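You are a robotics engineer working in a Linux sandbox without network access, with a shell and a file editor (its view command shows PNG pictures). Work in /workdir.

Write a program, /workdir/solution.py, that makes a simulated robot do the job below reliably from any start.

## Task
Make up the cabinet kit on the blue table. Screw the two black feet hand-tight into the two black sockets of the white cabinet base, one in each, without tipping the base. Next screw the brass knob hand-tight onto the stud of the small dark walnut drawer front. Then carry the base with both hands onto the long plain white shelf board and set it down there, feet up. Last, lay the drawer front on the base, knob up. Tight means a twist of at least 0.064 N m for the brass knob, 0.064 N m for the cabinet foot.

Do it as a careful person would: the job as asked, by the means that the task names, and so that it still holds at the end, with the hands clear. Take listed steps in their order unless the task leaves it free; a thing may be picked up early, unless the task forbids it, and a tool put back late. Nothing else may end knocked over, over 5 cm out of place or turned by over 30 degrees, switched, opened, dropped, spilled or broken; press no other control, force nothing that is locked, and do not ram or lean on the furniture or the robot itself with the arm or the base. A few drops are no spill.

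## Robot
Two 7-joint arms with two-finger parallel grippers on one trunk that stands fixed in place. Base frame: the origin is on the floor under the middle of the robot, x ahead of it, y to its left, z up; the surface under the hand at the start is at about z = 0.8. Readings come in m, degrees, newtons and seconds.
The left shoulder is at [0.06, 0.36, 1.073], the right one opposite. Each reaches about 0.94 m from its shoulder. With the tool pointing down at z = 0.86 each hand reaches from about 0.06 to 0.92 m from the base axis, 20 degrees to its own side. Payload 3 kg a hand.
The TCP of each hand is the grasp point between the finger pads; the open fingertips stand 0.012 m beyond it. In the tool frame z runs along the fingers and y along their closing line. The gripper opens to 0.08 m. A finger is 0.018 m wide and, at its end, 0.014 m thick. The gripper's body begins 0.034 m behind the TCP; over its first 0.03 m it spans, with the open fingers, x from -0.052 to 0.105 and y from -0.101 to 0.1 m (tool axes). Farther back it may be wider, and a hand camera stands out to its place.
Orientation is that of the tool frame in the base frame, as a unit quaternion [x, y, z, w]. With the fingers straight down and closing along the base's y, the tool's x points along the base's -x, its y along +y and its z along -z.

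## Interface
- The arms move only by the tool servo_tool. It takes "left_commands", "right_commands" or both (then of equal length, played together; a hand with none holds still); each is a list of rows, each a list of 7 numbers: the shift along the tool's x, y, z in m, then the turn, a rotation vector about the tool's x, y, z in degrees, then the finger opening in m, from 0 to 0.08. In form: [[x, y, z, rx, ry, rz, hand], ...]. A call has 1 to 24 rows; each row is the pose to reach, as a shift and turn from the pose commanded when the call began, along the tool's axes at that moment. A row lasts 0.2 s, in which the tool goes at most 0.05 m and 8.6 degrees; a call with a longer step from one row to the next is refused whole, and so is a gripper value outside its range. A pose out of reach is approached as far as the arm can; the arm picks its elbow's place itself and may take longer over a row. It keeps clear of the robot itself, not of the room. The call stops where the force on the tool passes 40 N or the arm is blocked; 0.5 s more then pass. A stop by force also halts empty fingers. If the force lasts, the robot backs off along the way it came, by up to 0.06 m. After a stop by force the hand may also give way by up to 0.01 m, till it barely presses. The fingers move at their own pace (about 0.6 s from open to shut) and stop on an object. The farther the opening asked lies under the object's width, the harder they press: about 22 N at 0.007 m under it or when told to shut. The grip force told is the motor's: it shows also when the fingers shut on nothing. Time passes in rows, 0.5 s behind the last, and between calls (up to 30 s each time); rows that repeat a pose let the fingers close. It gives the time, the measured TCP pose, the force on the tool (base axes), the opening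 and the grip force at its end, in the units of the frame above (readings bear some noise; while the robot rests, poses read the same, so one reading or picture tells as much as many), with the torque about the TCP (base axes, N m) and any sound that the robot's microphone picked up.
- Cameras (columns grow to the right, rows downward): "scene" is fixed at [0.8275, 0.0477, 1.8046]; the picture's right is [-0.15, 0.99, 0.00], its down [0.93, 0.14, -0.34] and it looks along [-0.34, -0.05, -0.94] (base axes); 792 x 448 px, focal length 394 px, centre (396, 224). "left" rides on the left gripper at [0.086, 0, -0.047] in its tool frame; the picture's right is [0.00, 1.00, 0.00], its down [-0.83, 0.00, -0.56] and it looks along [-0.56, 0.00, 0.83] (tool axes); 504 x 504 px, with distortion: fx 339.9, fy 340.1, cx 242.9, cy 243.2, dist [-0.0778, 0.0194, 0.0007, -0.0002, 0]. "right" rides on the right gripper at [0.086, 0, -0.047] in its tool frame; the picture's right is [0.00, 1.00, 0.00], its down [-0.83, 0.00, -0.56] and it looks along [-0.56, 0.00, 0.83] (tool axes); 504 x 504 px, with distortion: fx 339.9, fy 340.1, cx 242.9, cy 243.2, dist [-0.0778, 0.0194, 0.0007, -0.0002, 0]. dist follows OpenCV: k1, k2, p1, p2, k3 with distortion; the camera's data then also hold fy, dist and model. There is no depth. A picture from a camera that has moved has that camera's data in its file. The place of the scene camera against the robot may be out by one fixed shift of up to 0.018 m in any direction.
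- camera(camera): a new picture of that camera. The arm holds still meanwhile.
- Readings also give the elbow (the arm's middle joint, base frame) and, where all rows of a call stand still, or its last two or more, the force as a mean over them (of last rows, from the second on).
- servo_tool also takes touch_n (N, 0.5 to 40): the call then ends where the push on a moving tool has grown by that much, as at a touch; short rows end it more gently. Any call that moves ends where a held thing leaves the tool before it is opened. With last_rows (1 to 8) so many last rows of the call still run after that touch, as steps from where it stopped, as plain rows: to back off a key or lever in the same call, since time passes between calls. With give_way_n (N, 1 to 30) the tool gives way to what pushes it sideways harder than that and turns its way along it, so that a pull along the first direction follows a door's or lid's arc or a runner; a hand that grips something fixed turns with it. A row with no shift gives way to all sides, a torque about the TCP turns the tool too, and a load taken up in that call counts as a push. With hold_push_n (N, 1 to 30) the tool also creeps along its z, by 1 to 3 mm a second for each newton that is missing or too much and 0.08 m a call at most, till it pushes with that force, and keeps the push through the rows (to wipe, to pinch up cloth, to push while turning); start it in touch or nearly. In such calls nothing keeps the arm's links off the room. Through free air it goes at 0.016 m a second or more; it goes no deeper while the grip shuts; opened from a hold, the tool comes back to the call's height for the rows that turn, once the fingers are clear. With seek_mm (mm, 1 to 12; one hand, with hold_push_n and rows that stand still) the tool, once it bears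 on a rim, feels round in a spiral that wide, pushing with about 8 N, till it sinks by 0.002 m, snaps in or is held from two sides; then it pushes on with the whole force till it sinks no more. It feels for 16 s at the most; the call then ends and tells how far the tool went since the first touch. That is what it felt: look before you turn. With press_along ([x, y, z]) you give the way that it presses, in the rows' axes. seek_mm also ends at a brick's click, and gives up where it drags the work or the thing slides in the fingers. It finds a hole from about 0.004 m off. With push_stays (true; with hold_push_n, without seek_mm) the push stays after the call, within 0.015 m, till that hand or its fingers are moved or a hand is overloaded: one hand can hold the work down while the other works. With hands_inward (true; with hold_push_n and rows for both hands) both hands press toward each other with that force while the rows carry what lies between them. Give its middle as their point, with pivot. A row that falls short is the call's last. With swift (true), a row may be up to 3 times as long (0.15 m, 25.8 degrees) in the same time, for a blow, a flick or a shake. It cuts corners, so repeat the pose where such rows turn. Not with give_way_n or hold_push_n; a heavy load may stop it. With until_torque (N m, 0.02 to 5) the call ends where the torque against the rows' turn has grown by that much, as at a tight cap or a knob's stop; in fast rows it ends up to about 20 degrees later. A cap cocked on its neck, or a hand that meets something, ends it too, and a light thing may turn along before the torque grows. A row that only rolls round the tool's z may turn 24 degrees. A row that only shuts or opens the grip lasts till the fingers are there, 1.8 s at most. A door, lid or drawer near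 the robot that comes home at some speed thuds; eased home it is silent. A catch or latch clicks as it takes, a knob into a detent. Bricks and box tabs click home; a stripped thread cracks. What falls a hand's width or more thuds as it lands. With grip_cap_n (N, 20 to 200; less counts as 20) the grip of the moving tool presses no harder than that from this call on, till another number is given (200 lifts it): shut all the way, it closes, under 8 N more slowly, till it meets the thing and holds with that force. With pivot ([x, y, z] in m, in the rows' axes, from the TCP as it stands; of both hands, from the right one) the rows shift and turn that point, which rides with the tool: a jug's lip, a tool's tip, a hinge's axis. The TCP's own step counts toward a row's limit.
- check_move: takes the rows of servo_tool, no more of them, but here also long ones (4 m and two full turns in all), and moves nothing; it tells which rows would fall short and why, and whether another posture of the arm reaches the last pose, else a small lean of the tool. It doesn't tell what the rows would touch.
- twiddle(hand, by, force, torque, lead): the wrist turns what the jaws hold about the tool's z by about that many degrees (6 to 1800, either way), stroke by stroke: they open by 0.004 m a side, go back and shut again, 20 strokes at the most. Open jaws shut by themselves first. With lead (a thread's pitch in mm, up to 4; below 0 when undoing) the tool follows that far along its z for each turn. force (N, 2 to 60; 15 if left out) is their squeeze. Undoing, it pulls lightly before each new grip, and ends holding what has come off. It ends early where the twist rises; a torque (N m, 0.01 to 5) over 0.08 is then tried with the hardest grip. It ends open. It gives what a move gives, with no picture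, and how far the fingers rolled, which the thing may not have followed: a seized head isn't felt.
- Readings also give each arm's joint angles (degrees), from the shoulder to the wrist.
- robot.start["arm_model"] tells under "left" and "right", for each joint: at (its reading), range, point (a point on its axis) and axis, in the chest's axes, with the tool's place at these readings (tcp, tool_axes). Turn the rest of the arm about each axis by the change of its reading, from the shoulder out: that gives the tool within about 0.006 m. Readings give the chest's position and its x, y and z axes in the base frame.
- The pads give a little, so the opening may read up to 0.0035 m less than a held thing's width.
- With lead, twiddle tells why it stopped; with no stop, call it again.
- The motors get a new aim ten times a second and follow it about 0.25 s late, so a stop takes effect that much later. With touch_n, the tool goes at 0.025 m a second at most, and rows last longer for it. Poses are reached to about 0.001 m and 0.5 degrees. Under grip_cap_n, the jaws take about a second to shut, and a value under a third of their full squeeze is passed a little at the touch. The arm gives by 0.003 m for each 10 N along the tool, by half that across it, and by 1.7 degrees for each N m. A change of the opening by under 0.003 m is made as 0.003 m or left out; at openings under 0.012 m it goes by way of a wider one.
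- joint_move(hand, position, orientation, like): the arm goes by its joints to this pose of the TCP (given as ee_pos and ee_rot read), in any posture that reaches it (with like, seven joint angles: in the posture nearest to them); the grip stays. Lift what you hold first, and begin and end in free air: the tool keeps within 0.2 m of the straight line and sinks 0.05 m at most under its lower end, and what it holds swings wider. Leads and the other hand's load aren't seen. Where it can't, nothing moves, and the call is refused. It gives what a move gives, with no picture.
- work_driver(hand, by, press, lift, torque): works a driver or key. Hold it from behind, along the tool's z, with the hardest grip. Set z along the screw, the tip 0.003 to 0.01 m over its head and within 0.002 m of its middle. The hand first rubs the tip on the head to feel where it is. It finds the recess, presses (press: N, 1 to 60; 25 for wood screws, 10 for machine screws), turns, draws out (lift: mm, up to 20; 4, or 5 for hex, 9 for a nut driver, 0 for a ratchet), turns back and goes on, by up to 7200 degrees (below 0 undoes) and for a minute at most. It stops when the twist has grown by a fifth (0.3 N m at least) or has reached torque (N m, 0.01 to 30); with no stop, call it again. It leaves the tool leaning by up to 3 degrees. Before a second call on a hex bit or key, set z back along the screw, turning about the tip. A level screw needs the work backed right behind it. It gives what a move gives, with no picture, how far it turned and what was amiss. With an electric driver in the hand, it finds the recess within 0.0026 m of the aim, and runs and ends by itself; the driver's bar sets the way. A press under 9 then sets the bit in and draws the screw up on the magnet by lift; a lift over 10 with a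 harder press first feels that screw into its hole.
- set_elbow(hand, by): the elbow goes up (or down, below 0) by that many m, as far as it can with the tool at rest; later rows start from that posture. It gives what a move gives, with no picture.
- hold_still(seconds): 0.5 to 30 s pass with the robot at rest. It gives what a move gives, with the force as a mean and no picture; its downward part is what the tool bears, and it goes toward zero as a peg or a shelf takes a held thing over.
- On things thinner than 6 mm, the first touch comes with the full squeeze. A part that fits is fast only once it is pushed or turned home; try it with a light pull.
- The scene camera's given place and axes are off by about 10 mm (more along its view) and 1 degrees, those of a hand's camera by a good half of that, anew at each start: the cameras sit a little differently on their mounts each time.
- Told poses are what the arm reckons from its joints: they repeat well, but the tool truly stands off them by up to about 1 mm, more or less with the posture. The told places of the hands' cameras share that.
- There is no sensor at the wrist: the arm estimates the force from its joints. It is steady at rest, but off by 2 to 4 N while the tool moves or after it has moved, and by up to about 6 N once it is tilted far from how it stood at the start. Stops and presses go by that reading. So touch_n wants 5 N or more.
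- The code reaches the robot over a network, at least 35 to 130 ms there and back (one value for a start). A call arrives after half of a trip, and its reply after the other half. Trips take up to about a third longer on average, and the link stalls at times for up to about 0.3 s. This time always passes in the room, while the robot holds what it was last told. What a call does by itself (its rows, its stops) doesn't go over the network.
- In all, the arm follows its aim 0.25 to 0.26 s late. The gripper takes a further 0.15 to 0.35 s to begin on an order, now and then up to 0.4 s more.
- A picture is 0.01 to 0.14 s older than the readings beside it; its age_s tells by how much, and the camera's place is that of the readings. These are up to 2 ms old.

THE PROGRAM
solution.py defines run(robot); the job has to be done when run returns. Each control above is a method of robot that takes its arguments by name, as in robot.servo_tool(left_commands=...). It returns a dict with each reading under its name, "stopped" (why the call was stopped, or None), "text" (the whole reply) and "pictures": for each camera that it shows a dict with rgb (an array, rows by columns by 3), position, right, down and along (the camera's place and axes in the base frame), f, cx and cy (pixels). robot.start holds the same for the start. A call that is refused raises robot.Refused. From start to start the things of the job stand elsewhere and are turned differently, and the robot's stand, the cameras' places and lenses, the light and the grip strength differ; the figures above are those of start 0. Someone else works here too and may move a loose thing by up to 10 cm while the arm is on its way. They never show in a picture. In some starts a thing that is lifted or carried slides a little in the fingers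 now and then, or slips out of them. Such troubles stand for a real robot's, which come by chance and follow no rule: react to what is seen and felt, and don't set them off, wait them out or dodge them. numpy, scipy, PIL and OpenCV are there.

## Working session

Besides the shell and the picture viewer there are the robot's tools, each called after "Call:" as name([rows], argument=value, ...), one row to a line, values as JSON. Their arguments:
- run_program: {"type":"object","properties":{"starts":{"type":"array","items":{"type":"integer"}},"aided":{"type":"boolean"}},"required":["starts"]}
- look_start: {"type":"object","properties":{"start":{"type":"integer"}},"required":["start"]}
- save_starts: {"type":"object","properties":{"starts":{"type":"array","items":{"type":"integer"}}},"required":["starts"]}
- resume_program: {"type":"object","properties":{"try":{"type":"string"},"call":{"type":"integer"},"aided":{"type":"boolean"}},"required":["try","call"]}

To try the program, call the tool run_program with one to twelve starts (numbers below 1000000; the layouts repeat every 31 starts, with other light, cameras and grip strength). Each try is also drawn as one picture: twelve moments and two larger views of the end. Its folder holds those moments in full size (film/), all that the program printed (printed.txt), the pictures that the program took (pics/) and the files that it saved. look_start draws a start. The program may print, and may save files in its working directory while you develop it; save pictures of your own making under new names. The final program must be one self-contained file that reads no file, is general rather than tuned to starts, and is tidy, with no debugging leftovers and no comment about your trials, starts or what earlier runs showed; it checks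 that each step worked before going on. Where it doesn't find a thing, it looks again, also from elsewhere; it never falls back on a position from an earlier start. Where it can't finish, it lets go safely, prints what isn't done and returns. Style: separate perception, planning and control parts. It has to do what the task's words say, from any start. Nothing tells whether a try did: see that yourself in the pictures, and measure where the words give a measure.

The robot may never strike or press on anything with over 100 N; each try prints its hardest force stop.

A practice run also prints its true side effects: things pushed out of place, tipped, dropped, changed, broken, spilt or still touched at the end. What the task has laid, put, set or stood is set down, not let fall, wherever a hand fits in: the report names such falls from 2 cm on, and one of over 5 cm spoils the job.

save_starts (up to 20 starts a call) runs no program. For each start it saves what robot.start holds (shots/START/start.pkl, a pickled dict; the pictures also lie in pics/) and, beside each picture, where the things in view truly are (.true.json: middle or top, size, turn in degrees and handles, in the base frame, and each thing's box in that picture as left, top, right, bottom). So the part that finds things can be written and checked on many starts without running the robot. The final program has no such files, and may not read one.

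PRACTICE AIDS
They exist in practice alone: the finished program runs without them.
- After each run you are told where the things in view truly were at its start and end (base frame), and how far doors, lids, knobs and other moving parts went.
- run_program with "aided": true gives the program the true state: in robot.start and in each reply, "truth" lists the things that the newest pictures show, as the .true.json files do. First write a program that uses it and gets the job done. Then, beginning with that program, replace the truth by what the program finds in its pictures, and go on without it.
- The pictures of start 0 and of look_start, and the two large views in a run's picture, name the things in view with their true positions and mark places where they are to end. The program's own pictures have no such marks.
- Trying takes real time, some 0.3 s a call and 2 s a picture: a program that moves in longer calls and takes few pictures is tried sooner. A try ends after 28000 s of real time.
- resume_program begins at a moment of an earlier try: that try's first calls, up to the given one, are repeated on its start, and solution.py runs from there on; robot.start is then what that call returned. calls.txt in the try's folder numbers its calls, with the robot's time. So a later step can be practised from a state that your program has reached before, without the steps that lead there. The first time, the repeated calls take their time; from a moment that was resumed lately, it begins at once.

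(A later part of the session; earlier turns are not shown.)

```bash
cd /workdir && cat src/e_job.py
```

```text
# =============================================================================
# The job
# =============================================================================

MAX_ROUNDS = 30
HOVER = 0.013           # of a part over its seat, while both are looked at
SEARCH = [(0, 0), (2, 0), (-2, 0), (0, 2), (0, -2), (2, 2), (-2, -2), (2, -2), (-2, 2), (4, 0), (-4, 0)]


@dataclass
class Load:
    """What a hand holds by a part's head: the part itself, or the board that it is screwed to."""
    hand: str
    part: Part
    shape: list
    home: Pose          # where the scene has it
    grasp: Pose         # where the tool took it
    held: Pose = None   # in the tool frame
    hanging: bool = False


def required(plan, purpose):
    if plan is None:
        raise Setback(f"there is no way to {purpose}")
    return plan


class Job:
    def __init__(self, robot):
        self.arms, self.scene = Arms(robot), Scene()
        self.load = None
        self.doubtful = []      # the (board, seat) pairs whose part may have worked loose

    def steps_left(self):
        """What is still to do, in the task's order, as (words, action) pairs."""
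        scene, steps = self.scene, []
        for board in (BASE, FRONT):
            words = f"a {board.part.name} of the {board.name}"
            steps += [(f"screw in {words}", partial(self.fit_part, board))] * len(scene.free_seats(board))
            steps += [(f"tighten {words}", partial(self.retighten, *doubt))
                      for doubt in self.doubtful if doubt[0] is board and scene.poses[board].tilt < 1]
        if not scene.lies_on(BASE, SHELF):
            steps.append(("carry the base onto the shelf", self.carry_base))
        if not scene.lies_on(FRONT, BASE):
            steps.append(("lay the drawer front on the base", self.lay_front))
        return steps

    # --- Looking -------------------------------------------------------------

    def survey(self):
        """Find the whole kit with both hand cameras; look from more sides if a thing is missing."""
        arms, views = self.arms, []
        for tour in (SURVEY, SECOND_SURVEY):
            for station in tour:
                arms.opening = {hand: OPEN if arms.cameras[hand].placed else PADS_IN_VIEW for hand in HANDS}
                arms.travel(station)
                views += [arms.look(hand) for hand in HANDS]
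            missing = read_scene(views, self.scene)
            if not missing:
                return
        raise Setback("not found: " + ", ".join(thing.name for thing in missing))

    def follow_board(self, board, guesses):
        """Measure anew the board whose part is in the hand; returns its clockwise turn."""
        load, before = self.load, self.scene.poses[board]
        view = self.arms.look(load.hand)
        view = view.without([(load.shape, view.tool @ load.held)])
        self.scene.poses[board] = find_again([view], board.name, self.scene.shape(board), guesses)
        return wrap(before.yaw - self.scene.poses[board].yaw)

    # --- Handling with one hand ----------------------------------------------

    def take(self, hand, part, shape, pose, grasp):
        """Grip a thing by a part's head, after a close look at it."""
        arms = self.arms
        arms.opening[hand] = part.opening
        arms.travel({**PARKED, hand: grasp.shifted(-APPROACH * grasp.axis)})
        play = UPRIGHT if shape is part.shape and pose.tilt < 1 else LEVEL
        seen = find_again([arms.look(hand)], part.name, shape, [pose], play)
        grasp = seen @ pose.inverse() @ grasp
        arms.approach({hand: grasp})
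        self.load = Load(hand, part, shape, pose, grasp)
        self.close_fingers(grasp, seen)

    def take_fitted(self, board, seat):
        part, pose = board.part, self.scene.seat(board, seat)
        self.take(part.hand, part, part.shape, pose, head_grasps(part.hand, part, pose)[0])

    def close_fingers(self, grasp, pose):
        arms, load = self.arms, self.load
        arms.grip(load.hand, 0)
        if not arms.holds(load.hand, load.part):
            raise Setback(f"the fingers missed the {load.part.name}")
        load.held = Pose(arms.tool(load.hand).p, grasp.R).inverse() @ pose

    def lift(self):
        """Lift a loose part just clear, and see that it has come along."""
        arms, load = self.arms, self.load
        load.hanging = True
        arms.move(load.hand, arms.tool(load.hand).shifted(UP * CARRY_GAP), step=0.006)
        load.held = find_held(arms.look(load.hand), load.part, load.held)

    def bring(self, goal, facing=0.0):
        """Carry the load low over the table till the tool is over the goal."""
        load = self.load
        route = plan_route(self.scene.relief(load.home), load.hand, self.arms.tool(load.hand), goal,
                           load_of(load.shape, load.held, load.part.width), facing)
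        load.hanging = True
        self.arms.move(load.hand, *route, step=0.02)

    def set_down(self, goal, facing=0.0):
        self.bring(goal, facing)
        if self.arms.touch_down(self.load.hand, goal.p[2]) > 0.011:
            raise Setback("something is in the way of setting it down")
        self.release()

    def release(self):
        load, self.load = self.load, None
        if not self.arms.is_shut(load.hand):
            self.arms.grip(load.hand, load.part.opening)
        tool = self.arms.tool(load.hand)
        self.arms.move(load.hand, tool.shifted(-APPROACH * tool.axis), step=0.02)

    def let_go(self):
        """Put what still hangs in a hand back where it was, and open the hand."""
        load = self.load
        if load and load.hanging and not self.arms.is_shut(load.hand):
            with suppress(Setback):
                self.bring(load.grasp)
            with suppress(Setback):
                self.arms.touch_down(load.hand, load.grasp.p[2])
        if load:
            with suppress(Setback):
                self.release()

    # --- Screwing ------------------------------------------------------------

    def fit_part(self, board):
        """Screw one loose part home, or first put the board or the part within the hand's reach."""
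        scene, part = self.scene, board.part
        seat, pose, on_seat = plan_pairing(scene, board)
        if pose.tilt < 1 and not on_seat and not is_workable(scene, board):
            return self.arrange(board)
        grasp = plan_grasp(scene, part, pose)
        if grasp is None:
            return self.stand_up(part, pose)
        self.take(part.hand, part, part.shape, pose, grasp)
        if not (on_seat and self.is_attached(board, seat)):
            self.mate(board, seat)
            self.wind(board, seat, THREAD_TURN - 70, 5)
            self.wind(board, seat, 64, part.seat_push)
        self.tighten(board, seat)
        scene.fitted[board].append(seat)
        return self.release()

    def stand_up(self, part, pose):
        hand, grasp, release = required(plan_standing_up(self.scene, part, pose), f"take the {part.name}")
        self.take(hand, part, part.shape, pose, grasp)
        self.set_down(release)

    def sight_seat(self, board, seat, yaw):
        """Hold the part upright beside its seat and measure both in one picture; returns the seat."""
        arms, load, part = self.arms, self.load, board.part
        beside = self.scene.seat(board, seat).p + part.stand_off * direction(yaw) + UP * HOVER
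        self.lift()
        self.bring(upright(load.held, beside, yaw))
        for _ in range(4):
            arms.move(load.hand, upright(load.held, beside, yaw), step=0.01)
            view, assumed = arms.look(load.hand), load.held
            load.held = find_held(view, part, assumed)
            if np.linalg.norm(load.held.p - assumed.p) < 0.003:
                return find_seat(view.without([(part.shape, view.tool @ load.held)]), self.scene, board, seat)
        raise Setback(f"the {part.name} keeps sliding in the fingers")

    def mate(self, board, seat):
        """Set the held part on its seat so that the thread takes it; it then stands a thread higher."""
        arms, load, part = self.arms, self.load, board.part
        yaw = middle_yaw(load.hand, self.scene.seat(board, seat).p) + ROLL_HIGH - 5
        for offset in SEARCH:
            target = self.sight_seat(board, seat, yaw) + turn(UP * yaw)[:, :2] @ offset / 1000
            goal = upright(load.held, target, yaw)
            arms.move(load.hand, goal.shifted(UP * HOVER), step=0.01)
            height = arms.touch_down(load.hand, goal.p[2])
            load.hanging = False
            if abs(height - part.travel) < 0.0012 or self.is_attached(board, seat):
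                load.held = goal.inverse() @ Pose(part.head_of(goal @ load.held) - UP * part.head)
                return
        raise Setback(f"the thread does not take the {part.name}")

    def is_attached(self, board, seat):
        """Whether the seat comes along when the part that stands on it is nudged sideways."""
        load, pose = self.load, self.scene.poses[board]
        nudge = 0.012 * direction(heading(SHOULDERS[load.hand] - pose.p))
        tool = self.arms.tool(load.hand).shifted(nudge)
        self.arms.move(load.hand, tool, step=0.003)
        self.follow_board(board, [pose, pose.shifted(nudge)])
        return apart(self.scene.seat(board, seat).p, tool.apply(load.held.p)) < 0.0045

    def wind(self, board, seat, angle, push):
        """Turn the held part clockwise, with a new grip whenever the wrist is at its end."""
        arms, load = self.arms, self.load
        while angle > 0:
            tool = arms.tool(load.hand)
            if roll_of(load.hand, tool) - ROLL_LOW < min(angle, 30):
                pose = level_pose(tool.apply(load.held.p), self.scene.seat(board, seat).p[2] + 0.001)
                grasp = head_grasps(load.hand, load.part, pose)[0]
                arms.grip(load.hand, load.part.opening)
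                arms.move(load.hand, tool.shifted(UP * 0.007), grasp.shifted(UP * 0.004), grasp)
                self.close_fingers(grasp, pose)
            stroke = min(angle, roll_of(load.hand, arms.tool(load.hand)) - ROLL_LOW)
            arms.screw(load.hand, load.held, stroke, push)
            angle -= stroke

    def tighten(self, board, seat):
        """Turn on in small steps till the twist takes the board along, or the arm feels it."""
        self.follow_board(board, turned_with(self.scene, board, seat, -28, 21))
        for angle in [7] * 8 + [14] * 40:
            self.wind(board, seat, angle, board.part.seat_push)
            turned = self.follow_board(board, turned_with(self.scene, board, seat, 0, angle))
            if turned > 2.5 or self.arms.twist(self.load.hand) > 0.55:
                return
        if not self.is_attached(board, seat):
            raise Setback(f"the {board.part.name} does not get tight")

    def retighten(self, board, seat):
        self.take_fitted(board, seat)
        self.tighten(board, seat)
        self.doubtful.remove((board, seat))
        self.release()

    # --- Moving the boards ---------------------------------------------------

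    def arrange(self, board):
        """Slide a board over the table to where it can be worked on."""
        scene, options = self.scene, []
        cost, shift = plan_drag(scene, board)
        press = plan_press(scene, board, shift)
        if press and shift.any():
            options.append((cost, partial(self.drag, board, *press, shift)))
        for seat in scene.fitted[BASE] if board is BASE else []:
            cost, poses = plan_swing(scene, seat)
            options.append((cost, partial(self.swing, seat, poses)))
        required(cheapest(options), f"slide the {board.name} within reach")()

    def drag(self, board, hand, press, shift):
        arms = self.arms
        arms.opening[hand] = 0.0
        arms.travel({**PARKED, hand: press.shifted(UP * APPROACH)})
        find_again([arms.look(hand)], board.name, self.scene.shape(board), [self.scene.poses[board]])
        arms.approach({hand: press.shifted(UP * 0.01)})
        if arms.touch_down(hand, press.p[2]) > 0.005:
            raise Setback(f"something lies on the {board.name}")
        arms.drag(hand, shift)

    def swing(self, seat, poses):
        self.take_fitted(BASE, seat)
        hold = self.scene.poses[BASE].inverse() @ self.load.grasp
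        self.doubtful.append((BASE, seat))
        self.arms.follow({FOOT.hand: [pose @ hold for pose in poses]}, 0.01)
        self.scene.poses[BASE] = poses[-1]
        self.tighten(BASE, seat)
        self.doubtful.remove((BASE, seat))
        self.release()

    def carry_base(self):
        """Clamp two opposite corners of the base between the hands and carry it onto the shelf."""
        arms, scene = self.arms, self.scene
        if not is_workable(scene, BASE):
            return self.arrange(BASE)
        diagonal, place = plan_carry(scene)
        arms.opening = {hand: OPEN for hand in HANDS}
        arms.travel(corner_grips(scene.poses[BASE].shifted(UP * 0.115), diagonal))
        views = [arms.look(hand) for hand in HANDS]
        base = scene.poses[BASE] = find_again(views, BASE.name, scene.shape(BASE), [scene.poses[BASE]])
        arms.approach(corner_grips(base.shifted(UP * 0.1), diagonal))
        arms.approach(corner_grips(base, diagonal))
        grips = [corner_grips(pose, diagonal, 0) for pose in plan_flight(scene, place)]
        arms.follow({hand: [tool] for hand, tool in corner_grips(base, diagonal, 0.003).items()}, 0.003)
        self.doubtful = [(BASE, seat) for seat in scene.fitted[BASE]]
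        try:
            for before, after in zip(grips[:1] + grips, grips):
                arms.bear(before, after, 8 if before is after else 4)
                if abs(arms.span() - CORNER_SPAN) > 0.009:
                    raise Setback("the base is not between the hands")
            self.doubtful = []
        finally:
            self.spread_hands()

    def spread_hands(self):
        way = (CORNER_SPAN - self.arms.span()) / 2 + 0.02
        tools = {hand: self.arms.tool(hand) for hand in HANDS}
        self.arms.follow({hand: [tool.shifted(way * tool.R[:, 0])] for hand, tool in tools.items()}, 0.004)

    def lay_front(self):
        scene = self.scene
        hand, grasp, release = required(plan_laying(scene), "take the drawer front to the base")
        self.take(hand, KNOB, scene.shape(FRONT), scene.poses[FRONT], grasp)
        self.set_down(release, facing=scene.poses[BASE].yaw + 90)


def run(robot):
    """Look at the table, do the next step that is due, and so on till none is left."""
    job = Job(robot)
    for _ in range(MAX_ROUNDS):
        try:
            job.survey()
            if not job.steps_left():
                break
            words, action = job.steps_left()[0]
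            print(f"Next: {words}.")
            action()
        except Setback as setback:
            print(f"Setback: {setback}")
            job.let_go()
    with suppress(Setback):
        job.arms.travel(PARKED)
    left = [words for words, _ in job.steps_left()]
    print("Not done: " + "; ".join(left) + "." if left else "The job is done.")
```

```bash
cd /workdir && cat src/c_planning.py
```

```text
# =============================================================================
# Planning
# =============================================================================

OPEN = 0.08
DOWN = np.diag([-1.0, 1.0, -1.0])
SIDE = {"left": 1, "right": -1}
SHOULDERS = {hand: np.array([0.06, 0.36 * SIDE[hand], 1.073]) for hand in HANDS}
ROLL_LOW, ROLL_HIGH = -142, 150     # the used range of the wrist, about its middle
FINGERTIP = 0.012                   # beyond the tool point
CARRY_GAP = 0.011                   # under whatever is carried

SPAN = 45                           # boards are moved by at most so many cells each way
SHIFTS = np.dstack([*np.mgrid[-SPAN:SPAN + 1, -SPAN:SPAN + 1], np.zeros([2 * SPAN + 1] * 2)]) * CELL


# --- The arm and the hand ----------------------------------------------------

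def tool_pose(point, yaw, lean=(0, 0, 0)):
    """The fingers point down but for the lean; at yaw 0 the camera looks ahead."""
    return Pose(np.array(point, float), turn(lean) @ turn(UP * yaw) @ DOWN)


def wrist_of(points, axis):
    return np.asarray(points) - 0.207 * axis


def middle_yaw(hand, point):
    """The yaw at which the last joint is in the middle of its range."""
    return heading(point - SHOULDERS[hand]) - 45 * SIDE[hand]


def roll_of(hand, tool):
    yaw = heading(-turn(-lean_of(-tool.axis)) @ tool.R[:, 0])
    return wrap(yaw - middle_yaw(hand, wrist_of(tool.p, tool.axis)))


def state_of(hand, tool, joint_roll=0.0):
    """Place, yaw and lean in one row; the yaw on the winding nearest to the last joint's roll."""
    roll = joint_roll + wrap(roll_of(hand, tool) - joint_roll)
    yaw = middle_yaw(hand, wrist_of(tool.p, tool.axis)) + roll
    return np.hstack([tool.p, yaw, lean_of(-tool.axis)])


def pose_of(state):
    return tool_pose(state[:3], state[3], state[4:])


def states_between(first, last, shift, angle):
    """Even steps of at most this shift and angle, without the first state."""
    change = last - first
    steps = max(np.linalg.norm(change[:3]) / shift,
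                (abs(change[3]) + np.linalg.norm(change[4:])) / angle)
    return np.linspace(first, last, int(steps) + 2)[1:]


def spare_reach(hand, points, axis=-UP):
    """How far tool points lie inside the arm's reach, between folded and stretched."""
    wrist = wrist_of(points, axis) - SHOULDERS[hand]
    along = np.sum(wrist * axis, axis=-1)
    across = np.sqrt(np.sum(wrist ** 2, axis=-1) - along ** 2)
    span = np.hypot(across - 0.088, along)
    return np.minimum(0.705 - span, span - 0.24)


def reaches(hand, tool):
    return spare_reach(hand, tool.p, tool.axis) > 0 and ROLL_LOW < roll_of(hand, tool) < ROLL_HIGH


def fingertips(opening):
    ys = [side * (opening / 2 + y) for side in (-1, 1) for y in (0, 0.014)]
    return np.array(list(product((-0.009, 0.009), ys, [FINGERTIP])))


@cache
def hand_points(opening):
    """Points on the underside of the hand and the wrist, in the tool frame."""
    fingers = product((-0.011, 0.011), (-opening / 2 - 0.026, opening / 2 + 0.026), [-0.025])
    body = product((-0.028, 0.028), np.linspace(-0.102, 0.102, 13), (-0.034, -0.1))
    camera = product(np.linspace(0.04, 0.105, 5), (-0.016, 0.016), [-0.03])
    box = product([-0.052], (-0.016, 0.016), (-0.04, -0.08))
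    wrist = [radius * direction(angle) - back * UP for angle in range(0, 360, 20)
             for radius, back in ((0.06, 0.1), (0.06, 0.14), (0.1, 0.16), (0.14, 0.2))]
    return np.array([*fingertips(opening), *fingers, *body, *camera, *box, *wrist])


def clears(heights, points):
    return bool(np.all(points[:, 2] > heights[map_index(points)]))


class Surroundings:
    """A map of heights with its things widened by a few margins."""

    def __init__(self, heights):
        self.widened = [grown(heights, cells) for cells in (1, 3, 5)]

    def freedom(self, points):
        """How many of the margins the points keep: 0 if they would touch something."""
        return sum(clears(heights, points) for heights in self.widened)


def shortfall(value, wanted):
    return np.maximum(wanted - value, 0)


def cheapest(options):
    """The plan of the (cost, plan) pair that costs least; None if there is none."""
    return min(options, key=lambda option: option[0], default=(None, None))[1]


# --- Looking -----------------------------------------------------------------

def stations(places):
    """Pairs of tool poses, from the left hand's (x, y, z, yaw, pitch) and its mirror image."""
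    return [{hand: tool_pose((x, side * y - 0.02, z), side * yaw, pitch * direction(side * yaw + 90))
             for hand, side in SIDE.items()} for x, y, z, yaw, pitch in places]


SURVEY = stations([(0.5, 0.22, 1.22, 0, 34), (0.67, 0.22, 1.16, 0, 18), (0.68, 0.26, 1.15, -90, 20)])
SECOND_SURVEY = stations([(0.74, 0.2, 1.08, -50, 5), (0.62, 0.4, 1.15, 10, 10),
                          (0.48, 0.22, 1.12, -100, 10)])
PARKED, = stations([(0.5, 0.42, 1.08, 0, 0)])
PADS_IN_VIEW = 0.045    # the opening at which a camera best sees its own finger pads


# --- Taking, carrying and setting down with one hand --------------------------

APPROACH = 0.055        # the hand stops this far short of a grasp, to look


def head_grasps(hand, part, pose):
    """Tool poses that hold a part's head along its axis, those with the longest stroke first."""
    head = part.head_of(pose)
    return [tool_pose(head, middle_yaw(hand, head) + roll, lean_of(pose.axis))
            for roll in range(ROLL_HIGH - 5, ROLL_LOW, -10)]


def grasp_freedom(around, hand, part, grasp):
    if not (reaches(hand, grasp) and reaches(hand, grasp.shifted(-APPROACH * grasp.axis))):
        return 0
    return around.freedom(grasp.apply(hand_points(part.opening)))


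def plan_grasp(scene, part, pose):
    """How the part's own hand takes it from straight above; None if it can't."""
    if pose.tilt > 1:
        return None
    around = Surroundings(scene.relief(pose))
    options = [(-grasp_freedom(around, part.hand, part, grasp), grasp)
               for grasp in head_grasps(part.hand, part, pose)]
    return cheapest(option for option in options if option[0] < 0)


def plan_pairing(scene, board):
    """Which loose part goes on which seat next: (seat, the part's pose, whether it stands there)."""
    part, options = board.part, []
    for seat, pose in product(scene.free_seats(board), scene.loose[part]):
        place = scene.seat(board, seat).p
        on_seat = apart(place, pose.p) < 0.006 and pose.tilt < 1
        cost = (-10 * on_seat - 3 * (pose.tilt > 1) + (plan_grasp(scene, part, pose) is None)
                - spare_reach(part.hand, place) - spare_reach(part.hand, pose.p))
        options.append((cost, (seat, pose, on_seat)))
    return cheapest(options)


def upright(held, point, yaw):
    """The tool pose that holds a part on a point, upright as far as a picture can tell."""
    lean = lean_of(tool_pose(point, yaw).R @ held.axis)
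    noticeable = np.radians(np.linalg.norm(lean)) * held.p[2] > 0.0013
    tool = tool_pose(point, yaw, -lean * noticeable)
    return tool.shifted(-tool.R @ held.p)


def leaning_grasps(part, pose, any_way):
    """Tool poses that close across the head and lean about that line: a level diameter, or any line."""
    yaws = range(0, 360, 20) if any_way else heading(pose.axis) + np.array([0, 180])
    floor = pose.apply(vertices_of(part.shape))[:, 2].min() + 0.004
    for yaw, lean, rise in product(yaws, range(-50, 51, 10 if any_way else 5), (0, part.width / 7)):
        grasp = tool_pose(part.head_of(pose), yaw, lean * direction(yaw + 90))
        yield grasp.shifted(UP * max(floor - grasp.apply(fingertips(0))[:, 2].min(), rise))


def free_spots(scene, part, pose):
    """Places on the bare table where a part is easily taken again, the best first."""
    spots = MAP_XY[::6, ::6].reshape(-1, 2)
    spots = np.column_stack([spots, np.full(len(spots), TABLE_Z)])
    room = room_map(scene.relief(pose))[map_index(spots)]
    reach = spare_reach(part.hand, spots + UP * part.head)
    cost = apart(spots, pose.p) + 3 * shortfall(room, 0.09) + 3 * shortfall(reach, 0.07)
    return [spots[k] for k in np.argsort(cost) if room[k] > 0.04 and reach[k] > 0.03][:12]


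def plan_moving(scene, part, pose, tilt):
    """How to put a part on a free spot, with this tilt at most: (hand, grasp, release)."""
    around, options = Surroundings(scene.relief(pose)), []
    righted = turn(lean_of(pose.axis) * min(tilt / max(pose.tilt, 1e-6) - 1, 0)) @ pose.R
    lift = -(vertices_of(part.shape) @ righted[2]).min()
    any_way = pose.tilt < 1 or (part is KNOB and pose.tilt < tilt)
    grasps = [(hand, grasp, freedom) for hand, grasp in product(HANDS, leaning_grasps(part, pose, any_way))
              if (freedom := grasp_freedom(around, hand, part, grasp))]
    for spot in free_spots(scene, part, pose):
        for (hand, grasp, freedom), spin in product(grasps, range(-180, 180, 20)):
            release = Pose(spot + UP * lift, turn(UP * spin) @ righted) @ pose.inverse() @ grasp
            leans = [180 - grasp.tilt, 180 - release.tilt]
            if leans[1] < 60 and (later := grasp_freedom(around, hand, part, release)):
                rolls = np.array([roll_of(hand, grasp), roll_of(hand, release)])
                cost = (max(leans) - 8 * (freedom + later) + 0.08 * np.ptp(rolls) + 1000 * grasp.p[2]
                        + shortfall(115, np.abs(rolls)).sum() + 10 * (hand != part.hand))
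                options.append((cost, (hand, grasp, release)))
        if options:
            return cheapest(options)
    return None


def plan_standing_up(scene, part, pose):
    """How to stand a part within reach; if it lies too hemmed in for that, how to lay it clear first."""
    return plan_moving(scene, part, pose, part.righting) or plan_moving(scene, part, pose, 180)


def plan_route(heights, hand, start, goal, load, facing=0.0):
    """Tool poses from over start to over goal that keep a load just clear of all that it passes.

    load holds the points of the hand and of what it carries, in the tool frame. The route is
    straight or bends once, on a circle round the goal; one of the bends tried lies toward facing.
    """
    heights, options = grown(heights, 2), []
    first, last = state_of(hand, start), state_of(hand, goal)
    bends = [np.hstack([goal.p + radius * direction(facing + angle), end[3:]]) for radius, angle, end
             in product((0.08, 0.15, 0.22, 0.3), range(0, 360, 20), (first, last))]
    for bend in [(first + last) / 2] + bends:
        states = np.vstack([first, states_between(first, bend, 0.014, 7),
                            states_between(bend, last, 0.014, 7)])
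        rotations = turn(states[:, 4:]) @ turn(states[:, 3:4] * UP) @ DOWN
        points = states[:, None, :3] + load @ rotations.transpose(0, 2, 1)
        states[:, 2] += (heights[map_index(points)] - points[..., 2]).max(axis=1) + CARRY_GAP
        states[:, 2] = ndimage.maximum_filter1d(states[:, 2], 5)
        reach = spare_reach(hand, states[:, :3], rotations[:, :, 2])
        cost = states[:, 2].max() + 0.0004 * len(states) + shortfall(reach, 0).sum()
        options.append((cost, states))
    return [pose_of(state) for state in cheapest(options)]


def load_of(shape, held, opening):
    """Points on the undersides of the hand and of what it holds, in the tool frame."""
    undersides = [piece.points[::3] * [1, 1, 0] + UP * piece.vertices[:, 2].min() for piece in shape]
    return np.vstack([hand_points(opening), held.apply(np.vstack(undersides))])


def plan_laying(scene):
    """How to lay the drawer front between the feet, across their line: (hand, grasp, release)."""
    front, base = scene.poses[FRONT], scene.poses[BASE]
    around, options = Surroundings(scene.relief(front)), []
    knob = scene.seat(FRONT, 0)
    grasps = [(hand, grasp) for hand in HANDS for grasp in head_grasps(hand, KNOB, knob)]
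    for (hand, grasp), across in product(grasps, (-90, 90)):
        release = base @ Pose(UP * BASE_SIZE[2], turn(UP * across)) @ front.inverse() @ grasp
        freedom = grasp_freedom(around, hand, KNOB, grasp)
        if freedom and reaches(hand, release):
            past_feet = abs(abs(wrap(release.yaw - base.yaw, 180)) - 40)
            rolling = abs(roll_of(hand, release) - roll_of(hand, grasp))
            cramped = shortfall(spare_reach(hand, release.p), 0.04)
            if past_feet < 12:
                options.append((past_feet - 8 * freedom + 0.03 * rolling + 300 * cramped,
                                (hand, grasp, release)))
    return cheapest(options)


# --- Carrying the base with both hands ----------------------------------------

CORNER_ANGLE = 55       # between the base's length and the way that a hand faces its corner
CORNER_HEIGHT = 0.017   # of the tool points over the base's underside
CORNER_PLAY = 0.008     # between fingers and base while the hands come down
DIAGONALS = (1, -1)


def corner_grips(base, diagonal, play=CORNER_PLAY):
    """The tool poses in which the open fingers straddle two opposite corners of the base."""
    outward = direction(CORNER_ANGLE)
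    corner = BASE_SIZE / 2 - OPEN / 2 * outward[[1, 0, 2]] + 0.009 * outward + play
    corner = at_height(corner, CORNER_HEIGHT) * [1, diagonal, 1]
    grip = tool_pose(corner, 180 + diagonal * CORNER_ANGLE)
    grips = [base @ grip, base @ grip.turned(UP * 180, np.zeros(3))]
    return dict(zip(HANDS, sorted(grips, key=lambda tool: -tool.p[1])))


CORNER_SPAN = apart(*[tool.p for tool in corner_grips(ORIGIN, 1, 0).values()])


def plan_shelf_place(shelf, diagonal):
    """Where on the shelf both arms can best put the base: (spare reach, level pose)."""
    options = []
    lengthwise = level_pose(shelf.p, shelf.p[2] + SHELF_SIZE[2], shelf.yaw)
    for along, across, spin in product(np.arange(-0.1, 0.101, 0.01), np.arange(-0.04, 0.041, 0.01),
                                       (-8, 0, 8)):
        place = lengthwise @ Pose(np.array([along, across, 0]), turn(UP * spin))
        if SHELF.inset(shelf, BASE.rim(place)).min() > 0.009:
            reach = min(spare_reach(hand, tool.p) for hand, tool in corner_grips(place, diagonal).items())
            cost = 8 * shortfall(reach, 0.04) + abs(along) + 3 * abs(across) + 0.01 * abs(spin)
            options.append((cost, (reach, place)))
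    return cheapest(options)


def corner_slack(room, base, diagonal, shifts):
    """How much reach and finger room a corner grip has to spare, with the base shifted."""
    slacks = []
    for hand, tool in corner_grips(base, diagonal).items():
        tips = tool.apply(fingertips(OPEN)) + shifts[..., None, :]
        slacks += [spare_reach(hand, tool.p + shifts), 2 * (room[map_index(tips)].min(axis=-1) - CELL)]
    return np.min(slacks, axis=0)


def plan_carry(scene):
    """Which corners to take the base by, and where to put it: (diagonal, pose)."""
    base, options = scene.poses[BASE], []
    room = room_around(scene, BASE)
    for diagonal in DIAGONALS:
        reach, place = plan_shelf_place(scene.poses[SHELF], diagonal)
        slack = corner_slack(room, base, diagonal, np.zeros(3))
        cost = 20 * shortfall(min(slack, reach), 0) + shortfall(slack, 0.02) + shortfall(reach, 0.04)
        options.append((cost + 0.05 * apart(place.p, scene.poses[SHELF].p), (diagonal, place)))
    return cheapest(options)


def poses_between(first, last, shift, angle):
    change = difference(last, first)
    count = int(max(np.linalg.norm(change[:3]) / shift, np.linalg.norm(change[3:]) / angle)) + 1
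    return [stepped(first, change * (k + 1) / count) for k in range(count)]


def plan_flight(scene, place):
    """The poses of the base in short stages: up, across just clear of all that it passes, and down."""
    base = scene.poses[BASE]
    place = level_pose(place.p, place.p[2], base.yaw + wrap(place.yaw - base.yaw, 180))
    heights = grown(scene.relief(base), 4)
    passed = max(heights[map_index(BASE.rim(pose))].max() for pose in poses_between(base, place, 0.01, 3))
    lifted = level_pose(base.p, min(passed, TABLE_Z + CLUTTER_HEIGHT) + 0.02, base.yaw)
    stages = [base, lifted, place.at(lifted.p[2]), place.shifted(-0.001 * UP)]
    return sum((poses_between(first, last, shift, 6)
                for first, last, shift in zip(stages, stages[1:], (0.02, 0.05, 0.012))), [base])


# --- Bringing a board to where it can be worked on -----------------------------

WANTED_SLACK = 0.03


def room_map(heights, floor=TABLE_Z):
    """Each cell's distance from what stands higher than the floor; negative inside it."""
    taken = heights > floor + 0.005
    return CELL * (ndimage.distance_transform_edt(~taken) - ndimage.distance_transform_edt(taken))


def room_around(scene, board):
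    """The room map for a board; loose parts that rest on it go with it."""
    pose = scene.poses[board]
    riders = [loose for poses in scene.loose.values() for loose in poses
              if board.inset(pose, loose.p) > 0]
    return room_map(scene.relief(pose, *riders, under=pose.p[2] + 0.04), pose.p[2])


def room_by_shift(room, points):
    """The least room at a set of points, for each of the SHIFTS."""
    padded, size = np.pad(room, SPAN), 2 * SPAN + 1
    return np.min([padded[i:i + size, j:j + size] for i, j in zip(*map_index(points))], axis=0)


def joint_slack(scene, board, pose):
    """For each of the SHIFTS, how well a board's edges keep off the table's joint, where they catch."""
    corners = pose.apply(np.array(list(product((-0.5, 0.5), (-0.5, 0.5), [0]))) * board.size)
    distances = np.sort([room_by_shift(scene.from_joint, [corner]) for corner in corners], axis=0)
    return 2 * (distances[1] - 0.021)


def slack_by_shift(scene, board, pose, room):
    """For each of the SHIFTS, the margin by which the work still due on a board can be done there."""
    slacks = []
    if scene.free_seats(board):
        part = board.part
        heads = [pose.apply(board.seats[seat] + UP * part.head) + SHIFTS
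                 for seat in scene.free_seats(board)]
        slacks.append(np.max([spare_reach(part.hand, head) for head in heads], axis=0) - 0.012)
        if board is FRONT:
            slacks += [apart(heads[0], foot) - 0.148 for foot in scene.poses[BASE].apply(SOCKETS)]
            slacks.append(joint_slack(scene, board, pose))
    if board is BASE and scene.fitted[BASE]:
        slacks.append(np.max([corner_slack(room, pose, diagonal, SHIFTS) for diagonal in DIAGONALS
                              if abs(wrap(pose.yaw - scene.poses[SHELF].yaw, 180)) < 45]
                             + [np.full(SHIFTS.shape[:2], -0.1)], axis=0))
    return np.min(slacks, axis=0)


def is_workable(scene, board):
    return slack_by_shift(scene, board, scene.poses[board], room_around(scene, board))[SPAN, SPAN] > 0


def end_cost(scene, board, pose, room):
    slack = slack_by_shift(scene, board, pose, room)
    return (2000 * shortfall(slack, 0.008) + 200 * shortfall(slack, WANTED_SLACK)
            + 100 * shortfall(room_by_shift(room, board.rim(pose)), 0.035))


def plan_drag(scene, board):
    """The straight shift that best brings a board to where it is workable: (cost, shift)."""
    pose, room = scene.poses[board], room_around(scene, board)
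    rim_room = room_by_shift(room, board.rim(pose))
    cost = end_cost(scene, board, pose, room) + 20 * np.linalg.norm(SHIFTS, axis=-1)
    for share in np.linspace(0.05, 1, 20):
        on_the_way = sample(rim_room, SPAN + share * SHIFTS[..., 1::-1] / CELL)
        cost += (shortfall(on_the_way, min(rim_room[SPAN, SPAN], 0.016)) / 0.008) ** 2
    return cost.min(), SHIFTS.reshape(-1, 3)[cost.argmin()]


def plan_press(scene, board, shift):
    """How shut fingertips bear on a board to drag it by a shift: (hand, tool pose)."""
    pose, options = scene.poses[board], []
    around, way = Surroundings(scene.relief()), direction(heading(shift))
    middle = pose.apply(UP * board.size[2])
    spots = [middle + ahead * way for ahead in (0.025, 0.05, 0.08)]
    for hand, spot, lean, roll in product(HANDS, spots, (12, 20, 28, 36), (0, 90, -90)):
        outward = heading(spot - SHOULDERS[hand])
        tool = tool_pose(np.zeros(3), outward + roll, lean * direction(outward - 90))
        tips = tool.apply(fingertips(0))
        tool = tool.shifted(spot - tips[tips[:, 2] < tips[:, 2].min() + 1e-4].mean(axis=0))
        points = tool.apply(hand_points(0)) + UP * 0.002
        freedom = around.freedom(points)
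        if (freedom and board.inset(pose, spot) > 0.015
                and reaches(hand, tool) and reaches(hand, tool.shifted(shift))):
            cramped = shortfall(spare_reach(hand, tool.p, tool.axis), 0.03)
            options.append((lean - 5 * freedom + 500 * cramped + 0.1 * abs(roll), (hand, tool)))
    return cheapest(options)


def plan_swing(scene, seat):
    """How to swing the base to where it is workable by a fitted foot: (cost, poses of the base).

    Every step turns the base clockwise and shifts it by one cell at most, so that the twist on
    the foot always tightens it. Room is left for the base to lag as the foot creeps in the fingers.
    """
    start, room = scene.poses[BASE], room_around(scene, BASE)
    costs = np.full(SHIFTS.shape[:2], 1e9)
    costs[SPAN, SPAN] = 0
    moves = np.array(list(product((0, -1, 1), repeat=2)))
    layers, options = [], []
    for angle in range(3, 200, 3):
        pose = start.turned(-UP * angle, start.p)
        arrivals = np.array([np.roll(costs, move, (0, 1)) + 0.03 * np.abs(move).sum() for move in moves])
        head = pose.apply(SOCKETS[seat] + UP * FOOT.head)
        rims = np.vstack([BASE.rim(pose.turned(UP * lag, head)) for lag in (0, min(angle / 5, 18))])
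        costs = (arrivals.min(axis=0) + 0.05
                 + (shortfall(spare_reach(FOOT.hand, head + SHIFTS), 0.01) / 0.004) ** 2
                 + (shortfall(room_by_shift(room, rims), 0.02) / 0.012) ** 2)
        costs[[0, -1]] = costs[:, [0, -1]] = 1e9
        layers.append((pose, arrivals.argmin(axis=0)))
        askew = abs(wrap(pose.yaw - scene.poses[SHELF].yaw, 180))
        if askew < 38:
            total = costs + end_cost(scene, BASE, pose, room) + 0.04 * askew
            options.append((total.min(), len(layers), np.unravel_index(total.argmin(), total.shape)))
    cost, count, cell = min(options)
    poses = []
    for pose, came_by in reversed(layers[:count]):
        poses.insert(0, pose.shifted(SHIFTS[cell]))
        cell = tuple(cell - moves[came_by[cell]])
    return cost, poses
```

```bash
cd /workdir && cat src/d_control.py; cat dev/log.py dev/topple.py dev/st.py
```

```text
# =============================================================================
# Control
# =============================================================================

class Arms:
    """The robot's controls, spoken to in poses of the base frame."""

    ROWS, ROW_SHIFT, ROW_TURN = 24, 0.042, 7.4
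    SAFE_Z = 0.97       # a tool at this height passes over everything on the table
    TOUCH, GUARD, DRAG_PUSH, SQUEEZE = 6, 10, 10, 24

    def __init__(self, robot):
        self.robot = robot
        self.readings = dict(robot.start)
        self.opening = {hand: OPEN for hand in HANDS}
        self.cameras = {hand: Camera() for hand in HANDS}

    # --- Readings ------------------------------------------------------------

    def tool(self, hand):
        rotation = Rotation.from_quat(self.readings[f"{hand}_ee_rot"]).as_matrix()
        return Pose(np.array(self.readings[f"{hand}_ee_pos"]), rotation)

    def width(self, hand):
        return self.readings[f"{hand}_gripper_width"]

    def twist(self, hand):
        return self.readings[f"{hand}_wrist_torque"][2]

    def roll(self, hand):
        """How far the last joint stands anticlockwise from the middle of its range."""
        middle = np.mean(self.robot.start["arm_model"][hand]["range"][6])
        return SIDE[hand] * (self.readings[f"{hand}_joint angles"][6] - middle)

    def span(self):
        return np.linalg.norm(self.tool("left").p - self.tool("right").p)

    def is_shut(self, hand):
        return self.width(hand) < 0.01

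    def holds(self, hand, part):
        return self.opening[hand] == 0 and abs(self.width(hand) - part.width + 0.002) < 0.005

    def look(self, hand):
        picture = self.robot.camera(camera=hand)["pictures"][hand]
        return View(picture, self.cameras[hand], self.tool(hand), self.width(hand))

    # --- Moves through free air ----------------------------------------------

    def servo(self, rows, **options):
        """Play rows of (shift, turn) in each hand's axes; returns whether a touch ended them."""
        commands = {f"{hand}_commands": [[*map(float, row), self.opening[hand]] for row in own]
                    for hand, own in rows.items()}
        try:
            self.readings.update(self.robot.servo_tool(**commands, **options))
        except self.robot.Refused as refusal:
            raise Setback(f"a move was refused: {refusal}") from refusal
        stopped = self.readings["stopped"]
        if stopped and ("touch_n" not in options or "left the tool" in stopped):
            raise Setback(stopped)
        return bool(stopped)

    def grip(self, hand, opening):
        self.opening[hand] = float(opening)
        self.servo({hand: np.zeros((1, 6))})

    def path(self, hand, goals, step):
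        """Poses a row apart, in straight lines through the goals and within the wrist's range."""
        roll = self.roll(hand)
        states = [state_of(hand, self.tool(hand), roll)]
        for goal in goals:
            roll = states[-1][3] - middle_yaw(hand, states[-1][:3])
            states += [*states_between(states[-1], state_of(hand, goal, np.clip(roll, -25, 25)),
                                       step, self.ROW_TURN)]
        return [pose_of(state) for state in states[1:]]

    def follow(self, goals, step, **options):
        """Take each hand through its goals; returns whether a touch ended that."""
        paths = {hand: self.path(hand, own, step) for hand, own in goals.items()}
        length = max(map(len, paths.values()))
        paths = {hand: path + path[-1:] * (length - len(path)) for hand, path in paths.items()}
        for first in range(0, length, self.ROWS):
            rows = {hand: [difference(self.tool(hand).inverse() @ pose, ORIGIN)
                           for pose in path[first:first + self.ROWS]] for hand, path in paths.items()}
            if self.servo(rows, **options):
                return True
        return False

    def is_at(self, hand, goal):
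        miss = difference(self.tool(hand), goal)
        return np.linalg.norm(miss[:3]) < 0.004 and np.linalg.norm(miss[3:]) < 2.5

    def move_all(self, goals, step=ROW_SHIFT, **options):
        """Like follow, but the hands have to arrive."""
        for _ in range(2):
            if self.follow(goals, step, **options):
                raise Setback("a hand met something on its way")
            if all(self.is_at(hand, own[-1]) for hand, own in goals.items()):
                return
            goals = {hand: own[-1:] for hand, own in goals.items()}
        raise Setback("a hand fell short of its goal")

    def move(self, hand, *goals, step=ROW_SHIFT):
        self.move_all({hand: goals}, step)

    def travel(self, goals):
        """Take empty hands to their goals by way of the free air above the table."""
        routes = {}
        for hand, goal in goals.items():
            ends = [pose.at(max(pose.p[2], self.SAFE_Z)) for pose in (self.tool(hand), goal)]
            routes[hand] = [*ends, goal]
        self.move_all(routes)

    # --- Moves in touch ------------------------------------------------------

    def approach(self, goals):
        """Go slowly to goals that lie close to things, and stop at any touch."""
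        self.move_all({hand: [goal] for hand, goal in goals.items()}, 0.005, touch_n=self.GUARD)

    def touch_down(self, hand, z):
        """Sink till something is met, which should be at tool height z; returns how much higher."""
        if not self.follow({hand: [self.tool(hand).at(z - 0.008)]}, 0.002, touch_n=self.TOUCH):
            raise Setback(f"the {hand} hand met nothing under it")
        return self.tool(hand).p[2] - z

    def screw(self, hand, held, angle, push):
        """Turn a held part clockwise about its own axis, pressing along it."""
        calls = int(angle / (self.ROWS * self.ROW_TURN)) + 1
        count = max(int(angle / calls / self.ROW_TURN) + 1, 3)
        rows = [difference(ORIGIN.turned(-held.axis * step, held.p), ORIGIN)
                for step in np.linspace(0, angle / calls, count + 1)[1:]]
        for _ in range(calls):
            self.servo({hand: rows}, hold_push_n=push, press_along=(-held.axis).tolist())

    def drag(self, hand, shift):
        """Press down on what the fingertips touch and slide it over the table."""
        press = dict(hold_push_n=self.DRAG_PUSH, press_along=(-UP @ self.tool(hand).R).tolist())
        self.servo({hand: np.zeros((3, 6))}, **press)
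        self.follow({hand: [self.tool(hand).shifted(shift)]}, 0.008, **press)

    def bear(self, before, after, count):
        """Press the hands toward each other while they go as one from some poses to others."""
        places = {hand: self.tool(hand).p for hand in HANDS}
        middle = np.mean(list(places.values()), axis=0)
        shift = np.mean([tool.p for tool in after.values()], axis=0) - middle
        shares, rows = np.linspace(0, 1, count + 1)[1:, None], {}
        for hand, tool in before.items():
            spin = difference(after[hand], tool)[3:]
            shift[2] = after[hand].p[2] - Pose(places[hand]).turned(spin, middle).p[2]
            rows[hand] = shares * np.hstack([shift @ tool.R, spin @ tool.R])
        pivot = (middle - places["right"]) @ before["right"].R
        self.servo(rows, hold_push_n=self.SQUEEZE, hands_inward=True, pivot=pivot.tolist())


import pickle, time as _time
np.set_printoptions(precision=4, suppress=True, linewidth=200)
SHOTS, LOG, TRUTH, SEEN = [], [], {}, []
def L(*a): LOG.append(' '.join(str(x) for x in a))
def mm(v): return (np.asarray(v) * 1000).round(1)
def _note(r):
    if r.get('truth'):
        names = {t['name'] for t in r['truth']}
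        for n in names:
            new = [t for t in r['truth'] if t['name'] == n]
            key = lambda t: (t.get('centre'), t.get('yaw'), t.get('tilt'))
            for t in new:
                if n.split()[-1] in ('base', 'front', 'foot', 'knob', 'shelf') and 'goal' not in n and key(t) not in SEEN:
                    L('      truth', n.split()[-1], *key(t)); SEEN.append(key(t))
            TRUTH[n] = new
def true(name): return [t for n, ts in TRUTH.items() if name in n and 'goal' not in n for t in ts]
def _look(self, hand):
    r = self.robot.camera(camera=hand); _note(r); N[0] += 1
    picture = r["pictures"][hand]
    SHOTS.append({**{k: v for k, v in self.readings.items() if k.startswith(hand) or k == 'time'}, 'truth': r.get('truth', []),
                  'pictures': {hand: {**picture, 'rgb': cv2.imencode('.png', np.asarray(picture['rgb']))[1]}}})
    L(f'  [{N[0]}] shot', len(SHOTS) - 1, hand)
    return View(picture, self.cameras[hand], self.tool(hand), self.width(hand))
Arms.look = _look
N = [0]
_servo = Arms.servo
def servo(self, rows, **o):
    try: return _servo(self, rows, **o)
    finally:
        r = self.readings; _note(r); N[0] += 1
        L(f'  [{N[0]}] t', r['time'], len(list(rows.values())[0]), {k: v for k, v in o.items() if k in ('touch_n', 'hold_push_n')} or '', *[f"{h[0]} {r[h+'_ee_pos']} roll {roll_of(h, self.tool(h)):.0f}/{self.roll(h):.0f} lean {180-self.tool(h).tilt:.1f} F {r[h+'_ft_force']} Tz {self.twist(h)} w {self.width(h)}" for h in rows], f'span {self.span():.4f}' if o.get('hands_inward') else '', ('TOUCH' if 'as was asked' in (r['stopped'] or '') else (r['stopped'] or '')[:200]))
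Arms.servo = servo
_fa = find_again
def find_again(views, name, shape, guesses, play=LEVEL):
    try: pose = _fa(views, name, shape, guesses, play)
    except Setback:
        pose, score = max((fit(views, shape, guess, play) for guess in guesses), key=lambda found: found[1])
        L('    AGAIN FAILED', name, round(score, 2), mm(pose.p - guesses[0].p)); raise
    q, score = fit(views, shape, pose, play, FINE)
    ts = true(name if name != 'socket' else 'base')
    if name == 'knob' and shape is not KNOB.shape: ts = true('drawer')
    t = min(ts, key=lambda t: apart(t['centre'], pose.p)) if ts and play is not FREE else None
    L('    again', name.split()[-1], round(score, 2), 'dz', mm(q.p - guesses[0].p)[2], *(('err', mm(pose.p - t['centre'])[:2], round(wrap(pose.yaw - t['yaw'], 180), 1) if play is LEVEL else '') if t else ()))
    return pose
_fb = Job.follow_board
def follow_board(self, board, guesses):
    a = _fb(self, board, guesses); L('    turned', round(a, 1), 'Tz', self.arms.twist(self.load.hand)); return a
Job.follow_board = follow_board
_fh = find_held
def find_held(view, part, assumed):
    h = _fh(view, part, assumed); p = view.tool @ h
    ts = true(part.name); t = min(ts, key=lambda t: apart(t['centre'], p.p)) if ts else None
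    L('    held', mm(h.p - assumed.p), 'tilt', round(p.tilt, 1), *(('err', mm(p.p - [*t['centre'][:2], t['foot_top_z'][0]]), t.get('tilt')) if t else ()))
    return h
_fs = find_seat
def find_seat(view, scene, board, seat):
    p = _fs(view, scene, board, seat); ts = true(board.name)
    if ts:
        b = level_pose(ts[0]['centre'], 0.8, ts[0]['yaw']); q = min((b.apply(s) for s in board.seats), key=lambda q: apart(q, p))
        L('    seat err', mm(p - q), 'by board', mm(scene.seat(board, seat).p - q))
    else: L('    seat-board', mm(p - scene.seat(board, seat).p))
    return p
_td = Arms.touch_down
def touch_down(self, hand, z):
    h = _td(self, hand, z); L('    touch', mm(h)); return h
Arms.touch_down = touch_down
_rs = read_scene
def read_scene(views, scene):
    t = _time.process_time(); m = _rs(views, scene)
    L('  scene', [x.name for x in m], round(_time.process_time() - t, 1), 's', *[f"| {b.name} {p.p} {p.yaw:.1f} tilt {p.tilt:.1f}" for b, p in scene.poses.items()], *[f"| {k.name} {p.p} tilt {p.tilt:.0f} like {likeness(views, k, p):.2f}" for k, ps in scene.loose.items() for p in ps])
    return m
def _wrap(name):
    f = getattr(Job, name)
    def g(self, *a, **k):
        L(name, *[getattr(x, 'name', x) for x in a if isinstance(x, (Board, Part, str, int, float))])
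        try: r = f(self, *a, **k)
        except Setback as e: L('SETBACK in', name, e); raise
        if name == 'is_attached': L('    ->', r)
        if name == 'tighten' and true(a[0].name): L('    rel', [round((true(a[0].name)[0]['yaw'] - t['yaw']) % 360) for t in true(a[0].part.name)])
        return r
    setattr(Job, name, g)
for _n in 'survey take bring set_down release let_go fit_part stand_up mate is_attached wind tighten retighten arrange drag swing carry_base lay_front'.split(): _wrap(_n)
_run = run
def print(*a):
    import builtins
    L('PRINT', *a)
    if not str(a[0]).startswith('Next'): builtins.print(*[str(x)[:120] for x in a])
def run(robot):
    try: _run(robot)
    finally:
        pickle.dump(SHOTS, open('shots.pkl', 'wb')); open('log.txt', 'w').write('\n'.join(LOG) + '\n')
MAX_ROUNDS = 11
_survey = Job.survey
def survey(self):
    _survey(self)
    if getattr(self, 'toppled', 0): return
    self.toppled = 1
    rng = np.random.default_rng(int(self.scene.poses[FRONT].yaw * 1000) % 100000)
    for part, pose, lean in ((FOOT, self.scene.loose[FOOT][0], 25), (KNOB, self.scene.loose[KNOB][0], 50)):
        grasp = plan_grasp(self.scene, part, pose)
        around = Surroundings(self.scene.relief(pose))
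        while True:
            way = rng.uniform(0, 360); sign = rng.choice([0, 180])
            grasp = tool_pose(part.head_of(pose), way + sign, -lean / 2 * direction(way + 90))
            edge = pose.p + direction(way) * part.profile[0][0]
            goal = grasp.turned(lean * direction(way + 90), edge).shifted(UP * 0.003)
            if reaches(part.hand, goal) and grasp_freedom(around, part.hand, part, grasp) and around.freedom(goal.apply(hand_points(part.opening))): break
        self.take(part.hand, part, part.shape, pose, grasp)
        self.arms.move(part.hand, grasp.shifted(UP * 0.008), goal.shifted(UP * 0.005), goal)
        self.release()
    _survey(self)
Job.survey = survey
def carry_base(self): raise SystemExit
Job.carry_base = carry_base
_run2 = run
def run(robot):
    with suppress(SystemExit): _run2(robot)
"""one-paragraph statistics of runs"""
import sys,re,glob,ast
for f in sorted(sum((glob.glob(f'/workdir/runs/{a}*/log.txt') for a in sys.argv[1:]),[])):
    L=open(f).read().split('\n'); o=[]; sc={}; n=0; tilt=0; stage=''; like=[]
    for l in L:
        m=re.match(r'  \[(\d+)\]',l)
        if m: n=int(m[1])
        if l.startswith('PRINT Next'): stage=l.split()[2]
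        if m:=re.match(r'    again (\S+) ([\d.]+)',l): sc[m[1]]=min(sc.get(m[1],1),float(m[2]))
        elif m:=re.match(r'    held \[(.*?)\] tilt ([\d.]+)',l):
            v=[float(x) for x in m[1].split()]
            if max(map(abs,v))>2.5 or float(m[2])>1.2: o.append(f'held{v}/{m[2]}'.replace(' ',''))
        elif m:=re.match(r'    touch (\S+)',l): o.append('t'+m[1])
        elif m:=re.match(r'    turned (\S+) Tz (\S+)',l): o.append(f'{float(m[1]):.0f}'+('!' if float(m[2])>0.55 else ''))
        elif m:=re.match(r'      truth base .*\] \S+ (\d+)',l): tilt=max(tilt,int(m[1])) if stage=='screw' else tilt
        elif l.startswith(('PRINT Setback','    AGAIN','PRINT Not')): o.append(f'<{n} {l.strip().replace("PRINT ","")[:95]}>')
        elif l.startswith(('swing','drag','stand_up','retighten','carry_base','lay_front','is_attached','    ->')): o.append(l.split()[-1] if '->' in l else l.split()[0].upper()[:5])
        elif l.startswith('  scene'):
            like+=map(float,re.findall(r'like ([\d.]+)',l))
            if not l.startswith('  scene []'): o.append(f'<{n} missing {l.split("]")[0][9:]}>')
    print(f.split('/')[-2],' '.join(o),'| min',*[f'{k} {v}' for k,v in sc.items() if v<0.75],'like',min(like,default=0),'tilt' if tilt else '',tilt or '')
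```

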